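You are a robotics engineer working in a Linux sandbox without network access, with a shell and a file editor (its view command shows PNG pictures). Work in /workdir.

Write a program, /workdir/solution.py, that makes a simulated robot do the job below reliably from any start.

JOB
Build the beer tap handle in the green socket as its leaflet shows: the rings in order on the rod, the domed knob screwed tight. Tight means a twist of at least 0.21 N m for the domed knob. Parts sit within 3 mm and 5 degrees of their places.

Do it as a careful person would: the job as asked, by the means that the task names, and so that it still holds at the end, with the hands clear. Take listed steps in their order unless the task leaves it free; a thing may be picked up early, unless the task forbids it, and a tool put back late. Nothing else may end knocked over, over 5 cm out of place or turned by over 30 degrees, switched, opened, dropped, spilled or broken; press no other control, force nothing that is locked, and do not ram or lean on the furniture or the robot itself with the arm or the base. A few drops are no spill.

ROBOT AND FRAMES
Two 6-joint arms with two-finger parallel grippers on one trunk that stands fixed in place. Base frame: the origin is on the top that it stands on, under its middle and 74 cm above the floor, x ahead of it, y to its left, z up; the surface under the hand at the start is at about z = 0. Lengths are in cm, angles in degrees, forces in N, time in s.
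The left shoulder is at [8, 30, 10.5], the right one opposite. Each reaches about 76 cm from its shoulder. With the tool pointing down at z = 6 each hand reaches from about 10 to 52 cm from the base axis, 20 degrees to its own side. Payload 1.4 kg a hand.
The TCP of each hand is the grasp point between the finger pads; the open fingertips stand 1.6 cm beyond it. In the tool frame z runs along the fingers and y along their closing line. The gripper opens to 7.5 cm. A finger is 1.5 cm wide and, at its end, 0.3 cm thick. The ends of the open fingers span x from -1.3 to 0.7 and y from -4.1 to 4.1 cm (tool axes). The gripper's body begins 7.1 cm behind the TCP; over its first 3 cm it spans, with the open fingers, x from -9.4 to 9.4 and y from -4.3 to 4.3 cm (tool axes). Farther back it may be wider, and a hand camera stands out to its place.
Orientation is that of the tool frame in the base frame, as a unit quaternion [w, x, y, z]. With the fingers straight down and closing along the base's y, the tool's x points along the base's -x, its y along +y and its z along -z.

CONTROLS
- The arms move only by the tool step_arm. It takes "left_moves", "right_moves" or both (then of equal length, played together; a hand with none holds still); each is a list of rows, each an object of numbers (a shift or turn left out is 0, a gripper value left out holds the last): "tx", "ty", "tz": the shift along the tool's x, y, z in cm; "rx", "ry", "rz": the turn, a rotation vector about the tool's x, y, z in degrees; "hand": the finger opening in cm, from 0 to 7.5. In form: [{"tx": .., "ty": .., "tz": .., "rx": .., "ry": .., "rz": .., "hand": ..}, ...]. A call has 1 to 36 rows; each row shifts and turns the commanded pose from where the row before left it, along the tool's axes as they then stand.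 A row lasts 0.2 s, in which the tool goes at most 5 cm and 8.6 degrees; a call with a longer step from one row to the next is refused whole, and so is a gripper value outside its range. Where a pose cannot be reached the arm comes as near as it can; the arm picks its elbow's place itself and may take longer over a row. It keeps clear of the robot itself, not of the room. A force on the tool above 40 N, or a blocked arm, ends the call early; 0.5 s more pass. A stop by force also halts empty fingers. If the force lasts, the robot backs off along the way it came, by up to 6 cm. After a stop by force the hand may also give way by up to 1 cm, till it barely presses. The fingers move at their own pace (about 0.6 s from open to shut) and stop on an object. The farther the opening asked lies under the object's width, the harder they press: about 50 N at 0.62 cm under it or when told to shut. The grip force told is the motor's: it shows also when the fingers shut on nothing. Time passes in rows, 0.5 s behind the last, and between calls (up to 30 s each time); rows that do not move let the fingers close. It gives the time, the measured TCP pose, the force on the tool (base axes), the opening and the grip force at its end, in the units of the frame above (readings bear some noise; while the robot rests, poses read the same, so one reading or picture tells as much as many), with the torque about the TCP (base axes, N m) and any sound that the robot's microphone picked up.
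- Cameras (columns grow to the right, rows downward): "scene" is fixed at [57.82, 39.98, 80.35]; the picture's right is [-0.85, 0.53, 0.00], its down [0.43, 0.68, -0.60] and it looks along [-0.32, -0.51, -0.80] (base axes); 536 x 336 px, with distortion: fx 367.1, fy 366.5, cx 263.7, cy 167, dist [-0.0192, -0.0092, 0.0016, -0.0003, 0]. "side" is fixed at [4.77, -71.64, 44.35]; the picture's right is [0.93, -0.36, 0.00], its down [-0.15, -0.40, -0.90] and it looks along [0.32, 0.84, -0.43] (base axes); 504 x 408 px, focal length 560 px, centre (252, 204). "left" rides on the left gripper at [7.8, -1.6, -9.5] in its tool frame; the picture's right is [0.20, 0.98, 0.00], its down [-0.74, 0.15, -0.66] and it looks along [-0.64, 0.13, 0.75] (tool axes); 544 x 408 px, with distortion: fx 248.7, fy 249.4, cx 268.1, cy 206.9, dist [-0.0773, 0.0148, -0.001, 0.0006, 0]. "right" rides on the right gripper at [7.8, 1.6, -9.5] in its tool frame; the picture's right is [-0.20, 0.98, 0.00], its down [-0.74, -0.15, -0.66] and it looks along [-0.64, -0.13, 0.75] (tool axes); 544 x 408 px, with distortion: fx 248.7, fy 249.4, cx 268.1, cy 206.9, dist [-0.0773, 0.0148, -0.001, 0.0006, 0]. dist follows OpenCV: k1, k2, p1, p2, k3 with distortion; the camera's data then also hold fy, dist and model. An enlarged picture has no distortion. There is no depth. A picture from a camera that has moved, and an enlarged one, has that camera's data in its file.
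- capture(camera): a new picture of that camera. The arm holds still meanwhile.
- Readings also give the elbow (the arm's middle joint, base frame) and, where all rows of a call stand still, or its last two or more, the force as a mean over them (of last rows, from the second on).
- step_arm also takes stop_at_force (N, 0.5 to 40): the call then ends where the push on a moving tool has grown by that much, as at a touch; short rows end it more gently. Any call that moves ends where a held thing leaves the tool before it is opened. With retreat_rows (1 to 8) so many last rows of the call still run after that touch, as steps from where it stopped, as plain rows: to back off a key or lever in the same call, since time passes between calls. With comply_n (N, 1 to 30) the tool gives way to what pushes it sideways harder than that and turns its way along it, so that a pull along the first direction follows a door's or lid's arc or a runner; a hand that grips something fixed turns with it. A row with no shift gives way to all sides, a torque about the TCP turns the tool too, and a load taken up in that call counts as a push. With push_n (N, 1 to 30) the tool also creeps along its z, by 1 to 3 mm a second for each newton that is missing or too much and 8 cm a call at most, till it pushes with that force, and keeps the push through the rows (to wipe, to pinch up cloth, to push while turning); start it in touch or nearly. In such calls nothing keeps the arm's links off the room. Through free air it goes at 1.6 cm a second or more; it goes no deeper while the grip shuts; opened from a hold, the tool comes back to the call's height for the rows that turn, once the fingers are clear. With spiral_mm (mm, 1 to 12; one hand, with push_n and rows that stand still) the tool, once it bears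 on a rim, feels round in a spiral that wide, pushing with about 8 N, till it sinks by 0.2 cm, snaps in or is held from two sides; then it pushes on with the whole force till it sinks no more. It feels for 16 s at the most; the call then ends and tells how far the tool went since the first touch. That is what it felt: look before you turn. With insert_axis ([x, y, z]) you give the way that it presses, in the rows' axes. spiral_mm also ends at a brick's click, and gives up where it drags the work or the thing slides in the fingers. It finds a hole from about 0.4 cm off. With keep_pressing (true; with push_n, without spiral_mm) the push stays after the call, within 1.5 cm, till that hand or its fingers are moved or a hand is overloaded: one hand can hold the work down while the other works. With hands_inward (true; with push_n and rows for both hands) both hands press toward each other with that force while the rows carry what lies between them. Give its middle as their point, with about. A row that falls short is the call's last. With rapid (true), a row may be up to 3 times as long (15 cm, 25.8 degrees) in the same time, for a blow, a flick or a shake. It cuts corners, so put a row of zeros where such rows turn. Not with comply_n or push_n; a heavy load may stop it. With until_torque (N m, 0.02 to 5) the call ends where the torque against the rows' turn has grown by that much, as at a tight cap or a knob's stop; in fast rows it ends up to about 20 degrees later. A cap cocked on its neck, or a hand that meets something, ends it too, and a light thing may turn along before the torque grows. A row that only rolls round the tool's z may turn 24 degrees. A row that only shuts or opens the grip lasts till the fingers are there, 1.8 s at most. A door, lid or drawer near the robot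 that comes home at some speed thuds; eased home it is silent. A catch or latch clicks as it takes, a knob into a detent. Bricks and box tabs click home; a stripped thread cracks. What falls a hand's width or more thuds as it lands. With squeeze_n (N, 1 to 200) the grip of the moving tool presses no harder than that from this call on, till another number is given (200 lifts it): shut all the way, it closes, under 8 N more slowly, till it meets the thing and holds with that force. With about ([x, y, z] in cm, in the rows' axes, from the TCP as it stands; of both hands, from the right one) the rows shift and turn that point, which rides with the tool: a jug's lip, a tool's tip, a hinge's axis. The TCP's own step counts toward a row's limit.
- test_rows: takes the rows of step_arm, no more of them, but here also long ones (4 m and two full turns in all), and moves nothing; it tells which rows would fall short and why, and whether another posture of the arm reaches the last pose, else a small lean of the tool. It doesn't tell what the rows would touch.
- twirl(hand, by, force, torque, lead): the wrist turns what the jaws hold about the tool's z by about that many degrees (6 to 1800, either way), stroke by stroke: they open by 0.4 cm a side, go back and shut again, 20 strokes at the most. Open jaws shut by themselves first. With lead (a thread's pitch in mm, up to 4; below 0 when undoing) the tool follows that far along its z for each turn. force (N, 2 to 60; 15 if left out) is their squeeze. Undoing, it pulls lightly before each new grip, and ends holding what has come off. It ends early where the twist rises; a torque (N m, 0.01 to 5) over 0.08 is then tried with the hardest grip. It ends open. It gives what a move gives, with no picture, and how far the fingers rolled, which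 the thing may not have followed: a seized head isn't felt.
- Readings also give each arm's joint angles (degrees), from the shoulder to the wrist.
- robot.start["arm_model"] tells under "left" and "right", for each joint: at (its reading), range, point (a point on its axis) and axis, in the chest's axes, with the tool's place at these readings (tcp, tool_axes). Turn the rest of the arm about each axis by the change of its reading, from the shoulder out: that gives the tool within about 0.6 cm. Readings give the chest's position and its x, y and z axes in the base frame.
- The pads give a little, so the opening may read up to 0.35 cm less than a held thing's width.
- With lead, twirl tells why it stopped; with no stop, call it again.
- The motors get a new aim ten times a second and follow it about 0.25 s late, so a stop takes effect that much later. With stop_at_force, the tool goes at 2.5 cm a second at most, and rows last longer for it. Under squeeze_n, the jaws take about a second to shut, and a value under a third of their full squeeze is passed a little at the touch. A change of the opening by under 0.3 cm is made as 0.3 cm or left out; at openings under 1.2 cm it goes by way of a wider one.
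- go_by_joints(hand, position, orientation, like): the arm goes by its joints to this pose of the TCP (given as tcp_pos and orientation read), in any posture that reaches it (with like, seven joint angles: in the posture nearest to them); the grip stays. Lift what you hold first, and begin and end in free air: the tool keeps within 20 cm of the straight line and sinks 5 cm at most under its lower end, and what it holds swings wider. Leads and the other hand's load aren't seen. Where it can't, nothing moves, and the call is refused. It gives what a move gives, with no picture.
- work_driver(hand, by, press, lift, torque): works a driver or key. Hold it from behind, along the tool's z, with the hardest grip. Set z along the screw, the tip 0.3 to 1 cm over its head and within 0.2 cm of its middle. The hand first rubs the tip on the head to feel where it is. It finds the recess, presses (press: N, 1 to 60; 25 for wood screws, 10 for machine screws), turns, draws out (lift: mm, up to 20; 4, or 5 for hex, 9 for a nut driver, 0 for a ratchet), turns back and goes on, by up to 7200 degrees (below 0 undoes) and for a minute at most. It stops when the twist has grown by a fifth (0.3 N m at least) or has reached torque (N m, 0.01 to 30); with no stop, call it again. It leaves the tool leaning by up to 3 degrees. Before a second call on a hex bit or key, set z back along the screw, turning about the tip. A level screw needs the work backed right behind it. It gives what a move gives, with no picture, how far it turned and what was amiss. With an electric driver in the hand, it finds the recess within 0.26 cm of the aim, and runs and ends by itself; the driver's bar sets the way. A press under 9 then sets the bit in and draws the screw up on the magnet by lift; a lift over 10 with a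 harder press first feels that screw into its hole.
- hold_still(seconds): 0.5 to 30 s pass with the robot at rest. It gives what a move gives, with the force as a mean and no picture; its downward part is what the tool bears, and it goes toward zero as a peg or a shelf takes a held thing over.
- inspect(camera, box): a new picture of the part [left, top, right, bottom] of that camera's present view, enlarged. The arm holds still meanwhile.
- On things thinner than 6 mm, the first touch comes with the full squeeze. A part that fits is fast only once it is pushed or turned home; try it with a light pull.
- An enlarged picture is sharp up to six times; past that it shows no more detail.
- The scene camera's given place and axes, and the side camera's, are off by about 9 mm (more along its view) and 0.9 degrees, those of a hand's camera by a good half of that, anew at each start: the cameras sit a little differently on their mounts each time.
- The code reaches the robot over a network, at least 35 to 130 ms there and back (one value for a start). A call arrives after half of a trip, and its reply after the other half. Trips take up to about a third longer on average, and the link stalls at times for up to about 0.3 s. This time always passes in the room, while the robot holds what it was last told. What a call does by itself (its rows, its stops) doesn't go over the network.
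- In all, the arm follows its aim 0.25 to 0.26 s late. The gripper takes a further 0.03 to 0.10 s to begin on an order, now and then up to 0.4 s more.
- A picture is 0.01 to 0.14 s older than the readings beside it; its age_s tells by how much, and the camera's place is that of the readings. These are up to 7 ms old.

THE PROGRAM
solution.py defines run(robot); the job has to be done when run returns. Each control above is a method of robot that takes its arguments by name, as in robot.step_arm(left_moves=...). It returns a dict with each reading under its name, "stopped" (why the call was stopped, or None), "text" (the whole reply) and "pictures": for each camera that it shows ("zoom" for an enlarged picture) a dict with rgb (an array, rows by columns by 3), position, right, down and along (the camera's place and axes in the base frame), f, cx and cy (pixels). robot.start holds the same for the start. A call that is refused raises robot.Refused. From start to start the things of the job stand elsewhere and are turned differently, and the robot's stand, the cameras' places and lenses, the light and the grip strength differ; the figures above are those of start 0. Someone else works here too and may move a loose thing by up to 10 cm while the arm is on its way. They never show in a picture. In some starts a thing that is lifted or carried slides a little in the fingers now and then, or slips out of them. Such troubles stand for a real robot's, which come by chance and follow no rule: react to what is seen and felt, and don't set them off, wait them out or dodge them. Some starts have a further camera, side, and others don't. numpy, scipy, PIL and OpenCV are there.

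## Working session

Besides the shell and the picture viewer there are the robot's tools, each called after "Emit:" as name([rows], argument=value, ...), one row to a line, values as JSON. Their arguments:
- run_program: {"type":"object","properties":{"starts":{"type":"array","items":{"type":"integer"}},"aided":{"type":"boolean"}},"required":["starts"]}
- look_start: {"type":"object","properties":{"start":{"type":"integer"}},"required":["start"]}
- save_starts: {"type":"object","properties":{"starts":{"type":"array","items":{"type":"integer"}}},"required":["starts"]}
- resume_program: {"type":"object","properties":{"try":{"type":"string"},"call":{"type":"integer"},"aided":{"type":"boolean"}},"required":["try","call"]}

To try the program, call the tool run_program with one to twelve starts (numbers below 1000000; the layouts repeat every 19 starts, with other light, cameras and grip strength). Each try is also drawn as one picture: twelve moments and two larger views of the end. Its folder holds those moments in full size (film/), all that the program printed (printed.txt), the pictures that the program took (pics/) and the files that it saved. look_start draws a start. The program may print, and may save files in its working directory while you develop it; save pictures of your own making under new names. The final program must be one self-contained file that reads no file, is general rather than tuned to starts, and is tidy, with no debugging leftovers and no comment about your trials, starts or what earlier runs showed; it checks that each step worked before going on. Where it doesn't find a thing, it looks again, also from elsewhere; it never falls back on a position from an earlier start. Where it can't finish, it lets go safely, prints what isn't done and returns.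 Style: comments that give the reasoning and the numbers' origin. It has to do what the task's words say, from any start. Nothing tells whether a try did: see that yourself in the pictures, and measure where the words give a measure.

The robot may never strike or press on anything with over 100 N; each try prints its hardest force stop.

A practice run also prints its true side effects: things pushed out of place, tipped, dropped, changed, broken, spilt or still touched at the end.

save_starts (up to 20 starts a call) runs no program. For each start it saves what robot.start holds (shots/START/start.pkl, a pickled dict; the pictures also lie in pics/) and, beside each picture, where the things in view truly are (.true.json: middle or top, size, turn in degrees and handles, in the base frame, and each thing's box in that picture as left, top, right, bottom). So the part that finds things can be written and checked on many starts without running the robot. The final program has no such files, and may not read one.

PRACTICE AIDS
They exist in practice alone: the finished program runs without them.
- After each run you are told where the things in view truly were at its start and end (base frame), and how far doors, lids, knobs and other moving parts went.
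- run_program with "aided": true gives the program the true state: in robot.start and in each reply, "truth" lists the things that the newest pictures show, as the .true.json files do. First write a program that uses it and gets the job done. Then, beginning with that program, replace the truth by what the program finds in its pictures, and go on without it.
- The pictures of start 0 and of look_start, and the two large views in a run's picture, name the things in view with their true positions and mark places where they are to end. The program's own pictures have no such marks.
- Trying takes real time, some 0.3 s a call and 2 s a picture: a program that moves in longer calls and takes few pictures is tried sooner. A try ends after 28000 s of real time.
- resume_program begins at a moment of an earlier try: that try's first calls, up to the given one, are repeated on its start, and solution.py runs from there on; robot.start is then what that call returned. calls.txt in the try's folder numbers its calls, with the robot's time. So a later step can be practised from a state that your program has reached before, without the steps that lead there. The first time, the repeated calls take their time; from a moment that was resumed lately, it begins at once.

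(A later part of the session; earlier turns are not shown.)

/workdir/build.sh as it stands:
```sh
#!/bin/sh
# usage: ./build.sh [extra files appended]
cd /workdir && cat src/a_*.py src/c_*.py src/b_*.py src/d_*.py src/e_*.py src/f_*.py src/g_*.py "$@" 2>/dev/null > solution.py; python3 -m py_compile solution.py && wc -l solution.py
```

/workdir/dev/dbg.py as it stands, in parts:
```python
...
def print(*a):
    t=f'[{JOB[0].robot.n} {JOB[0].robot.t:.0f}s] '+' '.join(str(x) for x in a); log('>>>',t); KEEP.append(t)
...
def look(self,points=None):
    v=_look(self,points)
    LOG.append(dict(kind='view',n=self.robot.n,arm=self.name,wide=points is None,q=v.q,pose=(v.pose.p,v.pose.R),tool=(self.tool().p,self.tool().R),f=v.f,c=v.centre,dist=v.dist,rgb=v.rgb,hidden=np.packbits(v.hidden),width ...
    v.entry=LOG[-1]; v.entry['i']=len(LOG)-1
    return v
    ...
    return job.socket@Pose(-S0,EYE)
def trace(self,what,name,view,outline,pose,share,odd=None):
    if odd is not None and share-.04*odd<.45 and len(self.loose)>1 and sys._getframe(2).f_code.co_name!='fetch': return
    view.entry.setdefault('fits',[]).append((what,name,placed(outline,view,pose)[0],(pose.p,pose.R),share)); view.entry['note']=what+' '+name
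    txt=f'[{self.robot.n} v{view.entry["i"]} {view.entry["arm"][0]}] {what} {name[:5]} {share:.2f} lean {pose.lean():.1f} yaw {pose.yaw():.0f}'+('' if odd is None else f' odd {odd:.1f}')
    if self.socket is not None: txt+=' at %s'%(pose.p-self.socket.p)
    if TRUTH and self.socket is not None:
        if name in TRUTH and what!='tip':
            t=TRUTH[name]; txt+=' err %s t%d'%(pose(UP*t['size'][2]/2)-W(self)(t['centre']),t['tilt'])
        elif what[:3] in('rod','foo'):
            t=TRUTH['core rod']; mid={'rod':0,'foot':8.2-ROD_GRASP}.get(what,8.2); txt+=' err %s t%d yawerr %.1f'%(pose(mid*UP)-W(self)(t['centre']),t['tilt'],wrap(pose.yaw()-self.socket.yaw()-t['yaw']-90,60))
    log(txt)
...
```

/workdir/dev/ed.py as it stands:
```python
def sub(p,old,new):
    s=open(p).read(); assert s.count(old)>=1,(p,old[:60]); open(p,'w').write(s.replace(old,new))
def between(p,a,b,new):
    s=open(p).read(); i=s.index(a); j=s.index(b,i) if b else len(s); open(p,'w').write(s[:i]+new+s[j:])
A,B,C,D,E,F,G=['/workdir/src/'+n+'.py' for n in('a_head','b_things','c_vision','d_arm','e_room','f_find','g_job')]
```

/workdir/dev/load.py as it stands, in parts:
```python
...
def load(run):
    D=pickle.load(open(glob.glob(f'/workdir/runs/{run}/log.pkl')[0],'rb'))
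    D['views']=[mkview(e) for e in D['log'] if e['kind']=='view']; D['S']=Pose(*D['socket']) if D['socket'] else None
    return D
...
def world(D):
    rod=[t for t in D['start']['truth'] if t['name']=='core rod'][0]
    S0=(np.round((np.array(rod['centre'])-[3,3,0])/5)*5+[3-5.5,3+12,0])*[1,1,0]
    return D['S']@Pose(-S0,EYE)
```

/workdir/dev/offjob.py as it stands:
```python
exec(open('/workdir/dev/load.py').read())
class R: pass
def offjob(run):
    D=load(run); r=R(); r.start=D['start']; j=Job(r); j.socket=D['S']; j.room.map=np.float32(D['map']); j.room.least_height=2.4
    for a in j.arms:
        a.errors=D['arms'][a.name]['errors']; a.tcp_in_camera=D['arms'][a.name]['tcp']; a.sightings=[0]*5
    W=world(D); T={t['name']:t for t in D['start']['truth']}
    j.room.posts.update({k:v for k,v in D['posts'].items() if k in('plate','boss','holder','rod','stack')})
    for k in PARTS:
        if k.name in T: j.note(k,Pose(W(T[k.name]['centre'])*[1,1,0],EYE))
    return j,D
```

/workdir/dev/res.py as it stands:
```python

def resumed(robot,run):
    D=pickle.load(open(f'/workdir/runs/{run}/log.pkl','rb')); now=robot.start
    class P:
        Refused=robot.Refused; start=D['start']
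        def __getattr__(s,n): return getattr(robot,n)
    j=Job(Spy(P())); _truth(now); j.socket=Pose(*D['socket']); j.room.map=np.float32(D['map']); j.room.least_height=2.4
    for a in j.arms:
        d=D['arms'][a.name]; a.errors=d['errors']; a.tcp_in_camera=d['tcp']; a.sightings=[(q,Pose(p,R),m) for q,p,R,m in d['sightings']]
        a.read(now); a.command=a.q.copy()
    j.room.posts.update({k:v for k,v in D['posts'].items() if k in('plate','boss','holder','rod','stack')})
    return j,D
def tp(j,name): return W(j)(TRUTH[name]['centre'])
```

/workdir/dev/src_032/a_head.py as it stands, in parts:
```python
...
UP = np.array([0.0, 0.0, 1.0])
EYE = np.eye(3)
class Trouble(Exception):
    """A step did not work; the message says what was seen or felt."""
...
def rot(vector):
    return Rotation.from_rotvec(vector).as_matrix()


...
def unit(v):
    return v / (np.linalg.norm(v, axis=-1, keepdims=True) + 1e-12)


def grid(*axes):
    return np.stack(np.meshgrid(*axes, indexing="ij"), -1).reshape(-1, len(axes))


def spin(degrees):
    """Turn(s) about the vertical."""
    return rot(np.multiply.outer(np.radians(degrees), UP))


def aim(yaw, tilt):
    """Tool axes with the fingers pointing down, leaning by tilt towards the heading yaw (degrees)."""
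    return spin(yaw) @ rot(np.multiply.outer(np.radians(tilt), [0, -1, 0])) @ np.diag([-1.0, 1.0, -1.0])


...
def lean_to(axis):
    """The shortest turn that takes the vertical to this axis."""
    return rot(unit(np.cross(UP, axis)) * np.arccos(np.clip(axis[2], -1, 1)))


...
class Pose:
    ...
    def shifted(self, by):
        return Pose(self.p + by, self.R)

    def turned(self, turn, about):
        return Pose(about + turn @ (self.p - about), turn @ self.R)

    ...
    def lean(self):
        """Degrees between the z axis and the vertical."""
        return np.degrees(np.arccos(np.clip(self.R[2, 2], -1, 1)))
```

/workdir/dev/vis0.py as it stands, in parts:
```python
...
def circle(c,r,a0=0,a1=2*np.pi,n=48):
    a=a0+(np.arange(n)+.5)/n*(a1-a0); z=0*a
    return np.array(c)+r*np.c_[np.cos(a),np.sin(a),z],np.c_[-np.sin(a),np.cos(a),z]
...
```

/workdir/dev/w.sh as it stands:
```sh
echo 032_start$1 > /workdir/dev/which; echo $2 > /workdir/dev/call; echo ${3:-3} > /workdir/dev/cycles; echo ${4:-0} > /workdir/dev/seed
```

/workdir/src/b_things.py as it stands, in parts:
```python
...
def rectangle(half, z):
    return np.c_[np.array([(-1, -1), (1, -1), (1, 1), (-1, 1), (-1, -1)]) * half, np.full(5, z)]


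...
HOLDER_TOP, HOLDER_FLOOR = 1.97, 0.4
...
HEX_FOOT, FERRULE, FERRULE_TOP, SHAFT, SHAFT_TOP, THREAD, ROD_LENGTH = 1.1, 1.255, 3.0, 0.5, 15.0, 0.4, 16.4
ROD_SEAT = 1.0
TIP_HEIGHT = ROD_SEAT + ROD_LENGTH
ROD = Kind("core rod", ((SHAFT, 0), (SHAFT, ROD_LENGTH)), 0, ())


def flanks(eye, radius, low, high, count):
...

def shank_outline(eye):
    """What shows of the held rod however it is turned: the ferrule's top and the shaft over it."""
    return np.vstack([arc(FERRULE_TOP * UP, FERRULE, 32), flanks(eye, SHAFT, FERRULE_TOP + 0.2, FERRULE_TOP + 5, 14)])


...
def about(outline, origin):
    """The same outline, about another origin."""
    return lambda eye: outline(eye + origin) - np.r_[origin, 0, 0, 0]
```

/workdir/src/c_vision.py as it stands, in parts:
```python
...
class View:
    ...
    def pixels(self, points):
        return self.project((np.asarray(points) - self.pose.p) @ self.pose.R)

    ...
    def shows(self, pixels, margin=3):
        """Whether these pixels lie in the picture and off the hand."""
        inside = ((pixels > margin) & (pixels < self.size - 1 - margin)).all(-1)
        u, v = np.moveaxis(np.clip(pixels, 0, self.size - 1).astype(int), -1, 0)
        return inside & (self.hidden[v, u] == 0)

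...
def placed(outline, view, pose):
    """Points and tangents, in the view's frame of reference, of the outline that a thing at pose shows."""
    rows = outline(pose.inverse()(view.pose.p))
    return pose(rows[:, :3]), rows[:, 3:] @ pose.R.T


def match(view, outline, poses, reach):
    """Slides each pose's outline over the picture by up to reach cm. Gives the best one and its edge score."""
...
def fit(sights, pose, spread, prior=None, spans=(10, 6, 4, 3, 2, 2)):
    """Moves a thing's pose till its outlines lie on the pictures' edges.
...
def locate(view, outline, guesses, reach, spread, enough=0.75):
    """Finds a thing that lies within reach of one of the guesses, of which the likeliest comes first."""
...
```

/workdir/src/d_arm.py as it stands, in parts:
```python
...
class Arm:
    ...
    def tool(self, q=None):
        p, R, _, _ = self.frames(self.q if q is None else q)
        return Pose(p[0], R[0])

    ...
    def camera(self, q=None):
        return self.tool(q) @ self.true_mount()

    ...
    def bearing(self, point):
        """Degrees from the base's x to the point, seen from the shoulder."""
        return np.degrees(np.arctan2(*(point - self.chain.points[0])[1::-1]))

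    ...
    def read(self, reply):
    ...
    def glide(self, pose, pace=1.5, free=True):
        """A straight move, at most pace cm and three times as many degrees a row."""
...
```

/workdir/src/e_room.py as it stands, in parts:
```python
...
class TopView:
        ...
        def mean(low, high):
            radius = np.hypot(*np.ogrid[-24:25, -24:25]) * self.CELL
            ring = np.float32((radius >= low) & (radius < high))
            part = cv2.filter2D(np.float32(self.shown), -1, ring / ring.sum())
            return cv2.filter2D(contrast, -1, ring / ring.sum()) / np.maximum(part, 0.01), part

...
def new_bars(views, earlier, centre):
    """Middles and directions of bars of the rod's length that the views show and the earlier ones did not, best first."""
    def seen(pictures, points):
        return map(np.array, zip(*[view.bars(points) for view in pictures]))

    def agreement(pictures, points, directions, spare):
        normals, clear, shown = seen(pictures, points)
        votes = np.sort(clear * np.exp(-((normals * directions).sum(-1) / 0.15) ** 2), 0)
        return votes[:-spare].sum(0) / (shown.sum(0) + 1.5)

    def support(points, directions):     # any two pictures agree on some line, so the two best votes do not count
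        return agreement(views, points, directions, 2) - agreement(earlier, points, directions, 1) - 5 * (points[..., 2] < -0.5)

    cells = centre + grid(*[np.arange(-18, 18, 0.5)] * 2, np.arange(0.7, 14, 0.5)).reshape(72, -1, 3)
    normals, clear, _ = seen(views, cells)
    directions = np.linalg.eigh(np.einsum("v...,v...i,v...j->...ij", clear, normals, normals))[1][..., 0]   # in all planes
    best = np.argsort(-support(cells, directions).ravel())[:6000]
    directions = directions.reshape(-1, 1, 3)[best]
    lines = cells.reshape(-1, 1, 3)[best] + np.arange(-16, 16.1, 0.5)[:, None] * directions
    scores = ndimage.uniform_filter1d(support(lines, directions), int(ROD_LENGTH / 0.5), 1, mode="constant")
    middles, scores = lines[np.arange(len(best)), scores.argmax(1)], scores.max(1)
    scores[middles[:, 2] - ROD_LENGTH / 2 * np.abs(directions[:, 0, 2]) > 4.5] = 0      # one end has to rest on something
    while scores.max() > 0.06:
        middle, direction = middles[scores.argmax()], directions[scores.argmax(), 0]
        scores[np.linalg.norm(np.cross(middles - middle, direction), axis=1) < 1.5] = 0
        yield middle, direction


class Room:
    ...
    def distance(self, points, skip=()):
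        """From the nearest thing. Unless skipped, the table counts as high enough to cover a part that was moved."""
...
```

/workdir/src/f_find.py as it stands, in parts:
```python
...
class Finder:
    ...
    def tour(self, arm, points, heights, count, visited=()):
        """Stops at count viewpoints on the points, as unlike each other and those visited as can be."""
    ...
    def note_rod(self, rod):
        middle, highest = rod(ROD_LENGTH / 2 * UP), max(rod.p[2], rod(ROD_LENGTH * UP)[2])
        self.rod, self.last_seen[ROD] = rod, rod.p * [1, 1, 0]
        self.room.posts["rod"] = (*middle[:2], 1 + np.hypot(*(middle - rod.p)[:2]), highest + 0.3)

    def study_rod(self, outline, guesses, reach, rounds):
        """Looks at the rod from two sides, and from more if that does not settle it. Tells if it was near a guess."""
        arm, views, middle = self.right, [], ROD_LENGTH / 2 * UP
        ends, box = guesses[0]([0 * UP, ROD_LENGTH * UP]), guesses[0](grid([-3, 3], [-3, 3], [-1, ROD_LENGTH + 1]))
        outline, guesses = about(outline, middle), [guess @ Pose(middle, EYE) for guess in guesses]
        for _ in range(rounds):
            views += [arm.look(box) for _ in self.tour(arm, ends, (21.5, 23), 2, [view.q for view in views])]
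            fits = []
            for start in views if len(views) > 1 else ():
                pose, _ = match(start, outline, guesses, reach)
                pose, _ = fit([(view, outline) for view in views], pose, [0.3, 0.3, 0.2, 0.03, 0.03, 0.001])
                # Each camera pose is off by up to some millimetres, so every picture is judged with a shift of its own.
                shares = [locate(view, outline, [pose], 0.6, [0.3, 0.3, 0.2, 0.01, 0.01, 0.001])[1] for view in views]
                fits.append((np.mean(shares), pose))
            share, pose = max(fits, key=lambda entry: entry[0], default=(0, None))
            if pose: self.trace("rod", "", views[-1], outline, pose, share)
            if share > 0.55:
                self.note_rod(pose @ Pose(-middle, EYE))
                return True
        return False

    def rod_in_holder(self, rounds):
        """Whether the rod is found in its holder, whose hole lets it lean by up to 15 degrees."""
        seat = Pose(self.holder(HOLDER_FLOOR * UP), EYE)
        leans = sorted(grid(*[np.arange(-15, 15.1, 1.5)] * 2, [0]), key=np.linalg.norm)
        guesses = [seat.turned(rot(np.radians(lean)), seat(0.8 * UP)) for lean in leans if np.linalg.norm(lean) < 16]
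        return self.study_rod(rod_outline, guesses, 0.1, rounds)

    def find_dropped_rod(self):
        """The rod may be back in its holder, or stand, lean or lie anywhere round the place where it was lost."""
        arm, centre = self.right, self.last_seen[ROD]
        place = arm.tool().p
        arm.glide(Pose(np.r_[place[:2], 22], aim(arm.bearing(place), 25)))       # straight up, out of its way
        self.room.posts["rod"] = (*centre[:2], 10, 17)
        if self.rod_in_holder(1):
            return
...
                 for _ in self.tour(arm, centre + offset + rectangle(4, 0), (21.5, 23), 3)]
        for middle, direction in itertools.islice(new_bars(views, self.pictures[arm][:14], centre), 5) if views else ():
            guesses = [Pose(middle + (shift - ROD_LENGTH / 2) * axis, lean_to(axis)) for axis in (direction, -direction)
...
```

View /workdir/pics/a.png

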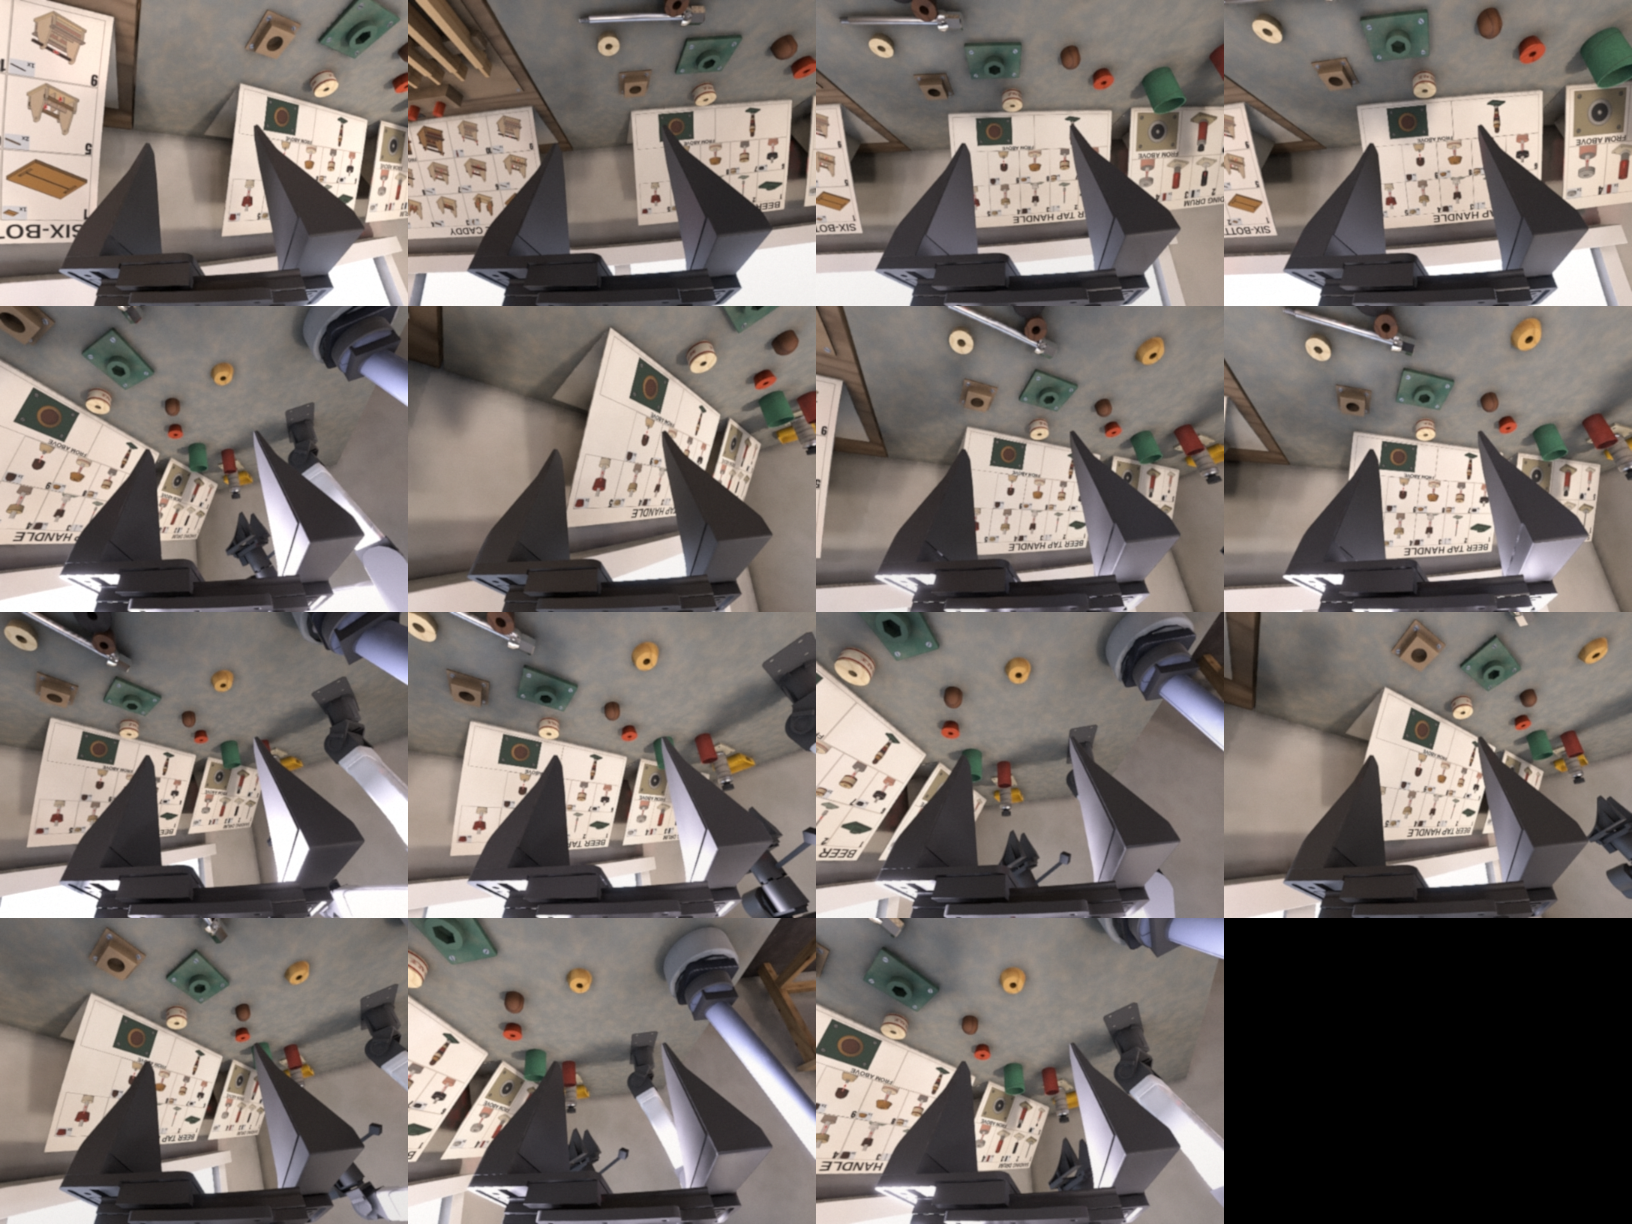

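```bash
cd /workdir && cat > dev/t56.py <<'E'
exec(open('/workdir/dev/offjob.py').read())
run='042_start97'; D=load(run); j,D0=offjob('032_start97'); Wd=world(D0)
V=D['views']; tr=Wd(V[35].e['truth']['core rod']['centre'])
def study(views,outline,guesses,reach):
    middle=ROD_LENGTH/2*UP
    outline, guesses = about(outline, middle), [guess @ Pose(middle, EYE) for guess in guesses]
    out=[]
    for start in views:
        pose, sc = match(start, outline, guesses, reach)
        p0=pose.p
        pose, _ = fit([(view, outline) for view in views], pose, [0.3, 0.3, 0.2, 0.03, 0.03, 0.001])
        L = [locate(view, outline, [pose], 0.6, [0.3, 0.3, 0.2, 0.01, 0.01, 0.001]) for view in views]; shares=[l[1] for l in L]
        print('   %.2f'%sc,p0-tr,pose.p-tr,pose.R[:,2],np.array(shares)); out.append((np.mean(shares),[l[0] for l in L]))
    return max(out,key=lambda e:e[0]),outline
ims=[]
for ids,m,d in (((17,18,19,20),[25.11,-22.28,.91],[.11,-.98,-.14]),((53,54,55,56),[25.11,-21.79,.88],[.17,-.97,-.18]),((88,89,90,91),[24.64,-21.74,1.85],[.07,1,-.08])):
    m=np.r_[m[:2],.85]; guesses=[]
    for turn in (0,-4,4,-8,8):
      for s in (1,-1):
        axis=unit(spin(turn)@unit(np.array(d)*[s,s,0])-.06*UP)
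        guesses += [Pose(m + (shift - ROD_LENGTH / 2) * axis, lean_to(axis)) for shift in sorted(np.arange(-6, 6.1, 0.5), key=abs)]
    (s,poses),o=study([V[i] for i in ids],fallen_outline,guesses,1.0); print(ids,s)
    for i,pose in zip(ids[:3],poses):
        v=V[i]; im=v.rgb.copy()
        for u in v.pixels(placed(o,v,pose)[0]): cv2.circle(im,tuple(int(round(a)) for a in u),1,(255,0,0),-1)
        ims.append(cv2.resize(im,(544,408)))
cv2.imwrite('pics/a.png',np.vstack([np.hstack(ims[i:i+3]) for i in range(0,9,3)])[...,::-1])
E
python3 dev/t56.py
```

```text
   0.45 [-0.04 -0.17  0.02] [ 0.11 -0.08 -0.21] [ 0.03 -1.   -0.06] [0.54 0.43 0.46 0.52]
   0.45 [-0.03 -0.14 -0.09] [ 0.2  -0.15 -0.43] [ 0.03 -1.   -0.07] [0.41 0.41 0.46 0.51]
   0.48 [ 0.02 -0.13 -0.05] [ 0.11 -0.09 -0.22] [ 0.03 -1.   -0.06] [0.52 0.43 0.44 0.53]
   0.53 [-0.03 -0.01  0.05] [ 0.06 -0.08 -0.17] [ 0.03 -1.   -0.07] [0.42 0.44 0.44 0.51]
(17, 18, 19, 20) 0.4850746268656716
   0.58 [ 0.11 -0.25 -0.07] [ 0.13 -0.1  -0.29] [ 0.03 -1.   -0.05] [0.47 0.56 0.37 0.46]
   0.49 [ 0.04  1.19 -0.17] [ 0.12  1.21 -0.35] [ 0.04 -1.   -0.06] [0.39 0.4  0.46 0.39]
   0.51 [-0.06 -0.01  0.  ] [ 0.11 -0.07 -0.25] [ 0.04 -1.   -0.07] [0.5  0.51 0.37 0.47]
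   0.49 [-0.2   0.03  0.05] [-0.33  0.06  0.33] [ 0.02 -1.   -0.05] [0.49 0.47 0.49 0.51]
(53, 54, 55, 56) 0.48880597014925375
   0.55 [-0.25 -0.13  0.26] [-0.11 -0.1  -0.12] [ 0.01 -1.   -0.04] [0.53 0.55 0.51 0.52]
   0.46 [-0.14 -0.14  0.03] [-0.05 -0.1  -0.08] [ 0.04 -1.   -0.06] [0.49 0.35 0.49 0.55]
   0.49 [-0.31  0.03  0.23] [-0.11 -0.1  -0.12] [ 0.01 -1.   -0.04] [0.51 0.55 0.51 0.4 ]
   0.46 [-0.29 -0.11  0.11] [-0.1  -0.1  -0.13] [ 0.01 -1.   -0.04] [0.53 0.54 0.52 0.4 ]
(88, 89, 90, 91) 0.5279850746268657
```

View /workdir/pics/a.png

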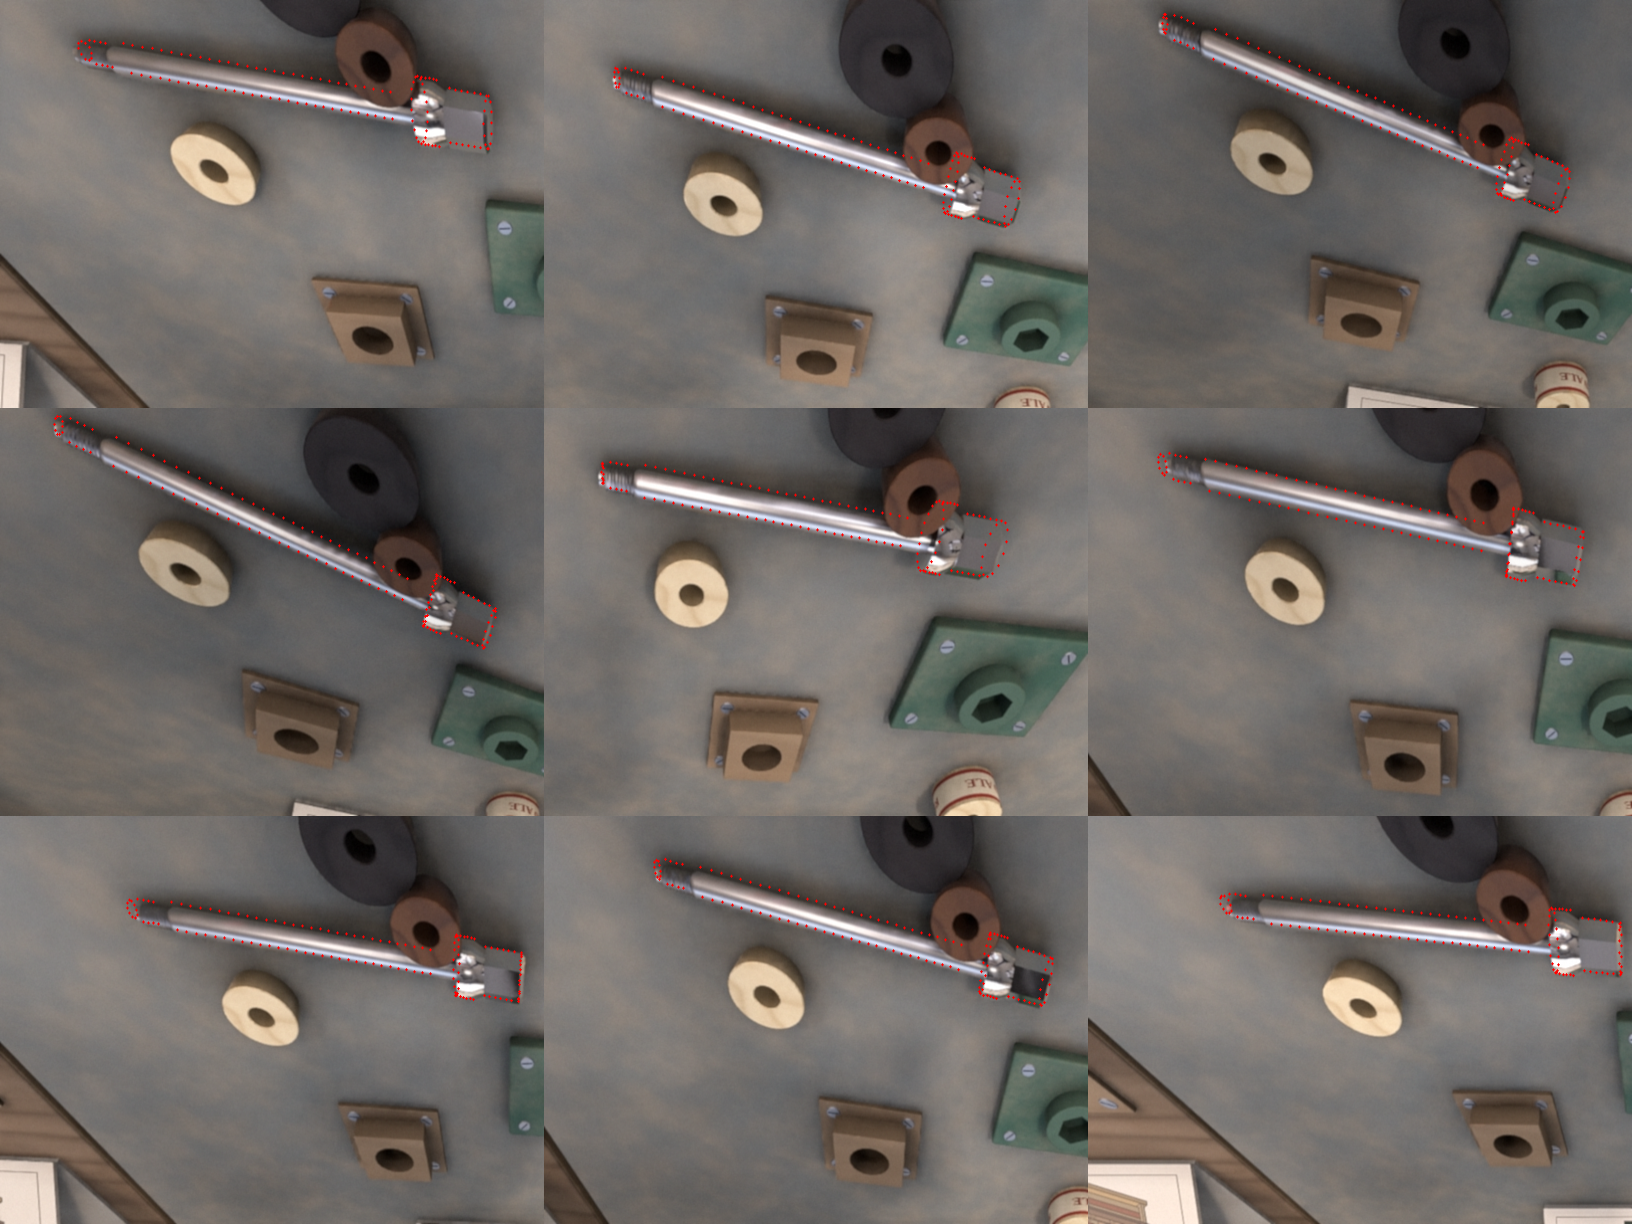

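```bash
cd /workdir && cat > dev/t58.py <<'E'
exec(open('/workdir/dev/offjob.py').read())
def study(views,outline,guesses,reach):
    middle=ROD_LENGTH/2*UP
    outline, guesses = about(outline, middle), [guess @ Pose(middle, EYE) for guess in guesses]
    out=[]
    for start in views:
        pose, sc = match(start, outline, guesses, reach)
        pose, _ = fit([(view, outline) for view in views], pose, [0.3, 0.3, 0.2, 0.03, 0.03, 0.001])
        shares = [locate(view, outline, [pose], 0.6, [0.3, 0.3, 0.2, 0.01, 0.01, 0.001])[1] for view in views]
        ms=[match(view,outline,[pose],.4)[1] for view in views]
        out.append((np.mean(shares)+np.mean(ms),np.mean(shares),np.mean(ms),pose))
    return max(out,key=lambda e:e[0])
def gs(m,d):
    lying=m[2]<2.5
    axes=[unit(spin(t)@unit(d*[s,s,0])-.06*UP) for t in (0,-5,5) for s in (1,-1)] if lying else [d,-d]
    if lying: m=np.r_[m[:2],.85]
    return [Pose(m + (shift - ROD_LENGTH / 2) * axis, lean_to(axis)) for axis in axes for shift in sorted(np.arange(-6, 6.1, 0.5), key=abs)]
for run in sys.argv[1:]:
    run=run.replace('_','_start'); D=load(run); j,D0=offjob('032_'+run[4:]); Wd=world(D0); V=D['views']
    old=[v for v in D0['views'] if v.e['wide'] and v.e['arm']=='right' and v.e['n']<80][:14]
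    for v in old: v.pose=j.right.camera(v.q)
    groups=[[]]
    for i,v in enumerate(V):
        if v.e['wide']: groups[-1].append(i)
        elif groups[-1]: groups.append([])
    groups=[g for g in groups if len(g)>4]; c=np.r_[D['posts']['holder'][:2],0]
    for g,nx in zip(groups,groups[1:]+[[len(V)+2]]):
        t=V[g[-1]].e['truth']['core rod']; tr=Wd(t['centre']); print(run,g[0],'tilt',t['tilt'])
        Z=[v for v in V[g[-1]+1:nx[0]-2] if np.linalg.norm(np.array(v.e['truth']['core rod']['centre'])-t['centre'])<.3]
        for m,d in itertools.islice(new_bars([V[i] for i in g],old,c),5):
            G=gs(m,d); vs=[v for v in Z if v.shows(v.pixels(G[0]([2*UP,14*UP]))).all()][:4]
            if len(vs)<2: print('   no views',m-tr); continue
            s,a,b,p=study(vs,fallen_outline,G,1.0); print('   %d views share %.2f match %.2f lean %.0f'%(len(vs),a,b,p.lean()),p.p-tr,'TRUE' if np.linalg.norm(p.p-tr)<.8 and abs(p.lean()-t['tilt'])<6 else '')
E
python3 dev/t58.py 041_103 > /tmp/o1 & python3 dev/t58.py 042_97; wait; cat /tmp/o1
```

```text
042_start97 2 tilt 94
   4 views share 0.48 match 0.50 lean 93 [-0.04 -0.09 -0.11] TRUE
   4 views share 0.45 match 0.44 lean 94 [-0.2  -0.15  0.23] TRUE
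   4 views share 0.39 match 0.28 lean 148 [-1.11  2.19  0.1 ] 
   4 views share 0.32 match 0.32 lean 40 [-1.74  2.72  2.63] 
   4 views share 0.38 match 0.41 lean 120 [-2.35 -0.09  3.58] 
042_start97 38 tilt 94
   4 views share 0.43 match 0.43 lean 94 [ 0.08 -0.15 -0.24] TRUE
   4 views share 0.37 match 0.38 lean 111 [-1.22 -0.58  1.39] 
   4 views share 0.35 match 0.37 lean 125 [-0.76 -2.63  0.29] 
   4 views share 0.33 match 0.24 lean 40 [-0.33 -2.65 -0.21] 
   no views [34.05 19.24  4.34]
042_start97 73 tilt 94
   4 views share 0.49 match 0.50 lean 92 [-0.11 -0.1  -0.12] TRUE
   4 views share 0.50 match 0.49 lean 93 [-0.09 -0.15 -0.15] TRUE
   4 views share 0.30 match 0.31 lean 141 [-1.66  0.4   1.43] 
   4 views share 0.30 match 0.27 lean 140 [-3.25  2.74  3.88] 
   4 views share 0.33 match 0.36 lean 124 [-1.85 -1.56  1.84] 
041_start103 2 tilt 60
   3 views share 0.70 match 0.43 lean 60 [-0.14  0.   -0.15] TRUE
   3 views share 0.32 match 0.18 lean 66 [ 7.66 -0.05 -2.12] 
   3 views share 0.32 match 0.16 lean 94 [ 4.77 -0.52 -4.86] 
   3 views share 0.35 match 0.20 lean 78 [ 0.92  0.94 -0.55] 
   3 views share 0.42 match 0.13 lean 67 [13.78  0.63 -1.16] 
041_start103 22 tilt 94
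   4 views share 0.52 match 0.33 lean 92 [ 0.64  0.11 -0.57] 
   4 views share 0.42 match 0.27 lean 103 [2.85 0.26 1.32] 
   4 views share 0.23 match 0.20 lean 127 [14.88  1.08  4.55] 
   4 views share 0.43 match 0.40 lean 95 [21.22 -1.91 -0.14] 
   4 views share 0.39 match 0.26 lean 127 [14.52  2.06  0.02] 
041_start103 52 tilt 94
   4 views share 0.66 match 0.31 lean 94 [ 0.29 -0.03 -0.51] TRUE
   4 views share 0.37 match 0.09 lean 46 [2.31 0.93 0.94] 
   3 views share 0.33 match 0.09 lean 61 [24.25 -1.18  6.06] 
   4 views share 0.33 match 0.25 lean 90 [  5.76 -16.     3.63] 
   3 views share 0.23 match 0.15 lean 128 [17.9   0.46  2.23] 
041_start103 86 tilt 94
   4 views share 0.64 match 0.37 lean 93 [20.37 -5.11  0.19] 
   4 views share 0.60 match 0.32 lean 94 [ 0.81 -0.02 -0.78] 
   4 views share 0.35 match 0.32 lean 89 [18.16  0.93  2.73] 
   4 views share 0.24 match 0.17 lean 52 [ 9.54 -0.99  5.14] 
   4 views share 0.73 match 0.36 lean 93 [20.97 -5.54 -0.22] 
```

```bash
cd /workdir && cat > /tmp/e1.py <<'E'
exec(open('/workdir/dev/ed.py').read())
between(F,'    def study_rod','    def trace(','''    def study_rod(self, outline, guesses, reach, rounds):
        """Looks at the rod from two sides, and from more till it is plain. Gives its share of edges and its pose."""
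        arm, views, middle = self.right, [], ROD_LENGTH / 2 * UP
        ends, box = guesses[0]([0 * UP, ROD_LENGTH * UP]), guesses[0](grid([-3, 3], [-3, 3], [-1, ROD_LENGTH + 1]))
        outline, guesses = about(outline, middle), [guess @ Pose(middle, EYE) for guess in guesses]
        share, pose = 0.0, guesses[0]
        for _ in range(rounds):
            views += [arm.look(box) for _ in self.tour(arm, ends, (21.5, 23), 2, [view.q for view in views])]
            fits = [(0.0, pose)]
            for start in views if len(views) > 1 else ():
                pose, _ = match(start, outline, guesses, reach)
                pose, _ = fit([(view, outline) for view in views], pose, [0.3, 0.3, 0.2, 0.03, 0.03, 0.001])
                # Each camera pose is off by up to some millimetres, so every picture is judged with a shift of its own.
                shares = [locate(view, outline, [pose], 0.6, [0.3, 0.3, 0.2, 0.01, 0.01, 0.001])[1] for view in views]
                fits.append((np.mean(shares), pose))
            share, pose = max(fits, key=lambda entry: entry[0])
            if views: self.trace("rod", "", views[-1], outline, pose, share)
            if share > 0.55:
                break
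        return share, pose @ Pose(-middle, EYE)

    def rod_in_holder(self, rounds):
        """Whether the rod is found in its holder, whose hole lets it lean by up to 15 degrees."""
        seat = Pose(self.holder(HOLDER_FLOOR * UP), EYE)
        leans = sorted(grid(*[np.arange(-15, 15.1, 1.5)] * 2, [0]), key=np.linalg.norm)
        guesses = [seat.turned(rot(np.radians(lean)), seat(0.8 * UP)) for lean in leans if np.linalg.norm(lean) < 16]
        share, rod = self.study_rod(rod_outline, guesses, 0.1, rounds)
        if share > 0.48:
            self.note_rod(rod)
        return share > 0.48

    def find_dropped_rod(self):
        """The rod may be back in its holder, or stand, lean or lie anywhere round the place where it was lost."""
        arm, centre = self.right, self.last_seen[ROD]
        place = arm.tool().p
        arm.glide(Pose(np.r_[place[:2], 22], aim(arm.bearing(place), 25)))       # straight up, out of its way
        self.room.posts["rod"] = (*centre[:2], 10, 17)
        if self.rod_in_holder(1):
            return
        views = [arm.look() for offset in grid([5, -6, -15], [-7, 7], [1])
                 for _ in self.tour(arm, centre + offset + rectangle(4, 0), (21.5, 23), 3)]
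        bars = [bar for bar in new_bars(views, self.pictures[arm][:14], centre)  # the leaflet has printed bars of its own
                if self.room.distance(bar[0][None], ["table", *self.room.posts])[0] > 1] if views else []
        fits = [self.study_rod(fallen_outline, fallen_poses(*bar), 1.0, 2) for bar in bars[:3]]
        share, rod = max(fits, key=lambda entry: entry[0], default=(0, None))
        if share < 0.4:                  # the chrome mirrors the table, so half of a lying rod's outline may not show
            raise Trouble("the rod was not found again")
        self.note_rod(rod.shifted(max(LYING_HEIGHT - rod(ROD_LENGTH / 2 * UP)[2], 0) * UP))

''')
sub(B,'''def shank_outline''','''def fallen_poses(middle, direction):
    """Poses of a rod that lies roughly along this line, either way round. A low one rests on its ferrule and its tip."""
    axes = [direction, -direction]
    if middle[2] < 2.5:
        middle = np.r_[middle[:2], LYING_HEIGHT]
        axes = [unit(spin(turn) @ unit(axis * [1, 1, 0]) - LYING_SLOPE * UP) for turn in (0, -5, 5) for axis in axes]
    shifts = sorted(np.arange(-6, 6.1, 0.5), key=abs)
    return [Pose(middle + (shift - ROD_LENGTH / 2) * axis, lean_to(axis)) for axis in axes for shift in shifts]


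def shank_outline''')
sub(B,'''TIP_HEIGHT = ROD_SEAT + ROD_LENGTH
''','''TIP_HEIGHT = ROD_SEAT + ROD_LENGTH
LYING_SLOPE = (FERRULE - THREAD) / (ROD_LENGTH - FERRULE_TOP)
LYING_HEIGHT = THREAD + LYING_SLOPE * ROD_LENGTH / 2                   # of its middle
''')
sub(E,'''    while scores.max() > 0.06:''','''    for _ in range(10):''')
sub(E,'''< 1.5] = 0
        yield''','''< 1.5] = -1
        yield''')
E
python3 /tmp/e1.py && ./build.sh dev/dbg.py dev/res.py dev/exp16.py; sh dev/w.sh 97 81 4 0
```

```text
1921 solution.py
```

Emit:
resume_program(try="032_start97", call=81, aided=true)

```text
start 97: the program ran to its end; ended at 457 s after 276 calls; force stops 0; side effects: none; picture: runs/043_start97/film.png
truly, at the start (base frame, cm): core rod middle [38.0, -22.0, 8.6], turned -70.0 degrees; brown foot ring middle [20.4, -12.1, 1.1], turned 127.0 degrees; pale ring middle [28.6, -25.6, 0.8], turned 122.0 degrees; red cone ring middle [35.9, 11.0, 1.2], turned 153.0 degrees; black ring middle [20.7, -20.1, 0.8], turned 113.0 degrees; label barrel middle [41.9, -6.7, 1.5], turned -32.0 degrees; oak shoulder ring middle [18.9, 1.1, 0.8], turned -123.0 degrees; domed knob middle [31.2, 3.0, 1.6], turned -37.0 degrees; wide green sleeve middle [36.5, 24.0, 3.8], turned 90.0 degrees; red sleeve middle [29.5, 33.0, 3.8], turned 90.0 degrees; black thumb nut middle [32.5, 46.0, 12.5], turned -90.0 degrees; clamp washer middle [32.5, 46.0, 10.7], turned 90.0 degrees; worn sleeve middle [32.5, 46.0, 6.2], turned 90.0 degrees; leaflet middle [56.9, 46.0, 13.3], turned -90.0 degrees; pale slat middle [16.9, -45.5, 2.3], turned 0.0 degrees; handle peg middle [34.0, -58.3, 3.2], turned -90.0 degrees
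truly, at the end (base frame, cm): core rod middle [13.9, -31.2, 0.9], turned -162.0 degrees; brown foot ring middle [23.0, -16.7, 1.1], turned 127.0 degrees; pale ring middle [26.2, -33.6, 0.8], turned -28.0 degrees; red cone ring middle [35.9, 11.0, 1.2], turned 153.0 degrees; black ring middle [20.3, -19.6, 0.8], turned 107.0 degrees; label barrel middle [41.9, -6.7, 1.5], turned -32.0 degrees; oak shoulder ring middle [18.9, 1.1, 0.8], turned -123.0 degrees; domed knob middle [31.2, 3.0, 1.6], turned -37.0 degrees; black thumb nut middle [32.5, 46.0, 12.5], turned -90.0 degrees; clamp washer middle [32.5, 46.0, 10.7], turned 90.0 degrees; red sleeve middle [29.5, 33.0, 3.8], turned 90.0 degrees; worn sleeve middle [32.5, 46.0, 6.2], turned 90.0 degrees; wide green sleeve middle [36.5, 24.0, 3.8], turned 90.0 degrees; pale slat middle [16.9, -45.5, 2.3], turned 0.0 degrees; pale slat middle [16.9, -49.8, 2.3], turned 0.0 degrees; pale slat middle [16.9, -54.0, 2.3], turned 0.0 degrees
[59 163s] cycle 0 found lean 94/94 err [0.2  0.08 0.02] dir -137
[95 213s]    in hand
[152 290s]    TROUBLE the rod was not found again 94
[211 371s]    TROUBLE the rod was not found again 94
[272 452s]    TROUBLE the rod was not found again 94
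```

```bash
cd /workdir && cat runs/043_start97/trace.txt | head -70
```

```text
[4 98s] -- find_dropped_rod
[5 99s] -- rod_in_holder 1
[5 99s] -- study_rod   0 1
[9 v1 r] rod  0.26 lean 11.9 yaw -0 at [  7.4  -11.51   8.3 ] err [9.44 1.6  7.4 ] t94 yawerr 9.4
[39 138s] -- study_rod   1 2
[43 v18 r] rod  0.60 lean 93.6 yaw -51 at [ -1.84 -13.02   0.51] err [ 0.2   0.08 -0.39] t94 yawerr 18.4
[43 146s] -- study_rod   1 2
[47 v20 r] rod  0.43 lean 89.8 yaw -50 at [ -3.22 -12.81   1.98] err [-1.19  0.29  1.08] t94 yawerr 19.9
[51 v22 r] rod  0.44 lean 89.5 yaw -49 at [ -3.1  -12.88   1.81] err [-1.07  0.22  0.91] t94 yawerr 20.1
[51 154s] -- study_rod   1 2
[55 v24 r] rod  0.53 lean 94.1 yaw -52 at [ -2.46 -12.93   1.12] err [-0.43  0.17  0.22] t94 yawerr 17.6
[59 v26 r] rod  0.55 lean 92.9 yaw -52 at [ -2.46 -12.89   0.91] err [-0.43  0.21  0.01] t94 yawerr 18.0
>>> [59 163s] cycle 0 found lean 94/94 err [0.2  0.08 0.02] dir -137
[59 163s] -- lift_fallen_rod
[63 v27 r] rod near  0.68 lean 93.4 yaw -51 at [ 4.13 -7.49  1.23] err [ 0.18  0.03 -0.15] t94 yawerr 18.8
   sink 0.55 of 0.30..0.90 F[-1.1 -1.7  8.9]
[72 179s] -- put_down right core rod 
   sink 0.98 of 0.30..1.80 F[0.1 1.7 3.7]
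[83 194s] -- take_rod
[86 v29 r] rod near  0.82 lean 1.1 yaw -0 at [  0.73 -24.54   0.13] err [-0.34  0.01  0.13] t0 yawerr 12.5
[93 211s] -- raise_rod
[95 v30 r] foot  0.74 lean 1.3 yaw -12 at [  0.62 -24.46  16.51] err [-0.11  0.1   0.01] t1 yawerr -0.4
>>> [95 213s]    in hand
[99 222s] -- find_dropped_rod
[100 223s] -- rod_in_holder 1
[100 223s] -- study_rod   0 1
[104 v32 r] rod  0.19 lean 8.7 yaw 0 at [  6.47 -12.54   8.47] err [24.13  9.44  7.57] t94 yawerr 9.7
[128 253s] -- study_rod   1 2
[132 v46 r] rod  0.30 lean 93.6 yaw -144 at [  6.66 -31.36   0.96] err [24.33 -9.37  0.06] t94 yawerr -14.9
[136 v48 r] rod  0.31 lean 92.8 yaw -137 at [  6.75 -31.37   0.96] err [24.41 -9.38  0.06] t94 yawerr -7.2
[136 267s] -- study_rod   1 2
[140 v50 r] rod  0.14 lean 56.5 yaw 16 at [  7.3  -38.23   1.49] err [ 24.96 -16.24   0.59] t94 yawerr 25.7
[144 v52 r] rod  0.21 lean 56.1 yaw 16 at [  7.29 -38.18   1.51] err [ 24.95 -16.2    0.61] t94 yawerr 25.7
[144 279s] -- study_rod   1 2
[148 v54 r] rod  0.26 lean 122.8 yaw 77 at [  7.85 -39.19   3.  ] err [ 25.51 -17.2    2.1 ] t94 yawerr 26.2
[152 v56 r] rod  0.24 lean 122.1 yaw 75 at [  8.28 -39.55   2.75] err [ 25.94 -17.56   1.85] t94 yawerr 24.6
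>>> [152 290s]    TROUBLE the rod was not found again 94
[152 290s] -- recover
[156 296s] -- find_dropped_rod
[157 298s] -- rod_in_holder 1
[157 298s] -- study_rod   0 1
[161 v58 r] rod  0.22 lean 17.4 yaw 1 at [  7.88 -12.12   8.36] err [25.54  9.87  7.46] t94 yawerr 10.0
[187 333s] -- study_rod   1 2
[191 v73 r] rod  0.34 lean 92.1 yaw -152 at [  8.22 -30.73   1.17] err [25.88 -8.74  0.27] t94 yawerr -22.5
[195 v75 r] rod  0.37 lean 93.4 yaw -162 at [  2.5  -31.02   1.  ] err [20.17 -9.03  0.1 ] t94 yawerr 27.9
[195 348s] -- study_rod   1 2
[199 v77 r] rod  0.23 lean 102.7 yaw 19 at [  7.04 -40.82   3.71] err [ 24.7  -18.83   2.81] t94 yawerr 28.3
[203 v79 r] rod  0.32 lean 76.6 yaw 12 at [  8.3  -42.76   3.12] err [ 25.97 -20.78   2.22] t94 yawerr 21.4
[203 360s] -- study_rod   1 2
[207 v81 r] rod  0.25 lean 113.4 yaw 34 at [  5.23 -37.13   2.66] err [ 22.89 -15.14   1.76] t94 yawerr -16.3
[211 v83 r] rod  0.23 lean 111.9 yaw 32 at [  6.16 -37.96   3.47] err [ 23.83 -15.97   2.57] t94 yawerr -18.6
>>> [211 371s]    TROUBLE the rod was not found again 94
[211 371s] -- recover
[215 376s] -- find_dropped_rod
[216 379s] -- rod_in_holder 1
[216 379s] -- study_rod   0 1
[220 v85 r] rod  0.15 lean 14.3 yaw 0 at [  3.82 -11.61   8.31] err [21.48 10.38  7.41] t94 yawerr 9.7
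[248 411s] -- study_rod   1 2
[252 v101 r] rod  0.28 lean 61.5 yaw 16 at [  7.27 -39.24   1.48] err [ 24.93 -17.25   0.58] t94 yawerr 25.2
[256 v103 r] rod  0.21 lean 60.8 yaw 17 at [  7.42 -39.06   1.38] err [ 25.08 -17.07   0.48] t94 yawerr 26.1
[256 427s] -- study_rod   1 2
[260 v105 r] rod  0.18 lean 48.4 yaw -10 at [-3.64  2.66  1.63] err [14.02 24.65  0.73] t94 yawerr -0.7
[264 v107 r] rod  0.21 lean 49.3 yaw -10 at [-4.8   0.6   2.87] err [12.87 22.58  1.97] t94 yawerr -0.7
[264 440s] -- study_rod   1 2
[268 v109 r] rod  0.25 lean 127.0 yaw 168 at [10.88 -8.78  3.32] err [28.55 13.21  2.42] t94 yawerr -2.0
[272 v111 r] rod  0.24 lean 53.9 yaw 3 at [12.61 -9.92  2.86] err [30.28 12.06  1.96] t94 yawerr 12.5
>>> [272 452s]    TROUBLE the rod was not found again 94
[272 452s] -- recover
```

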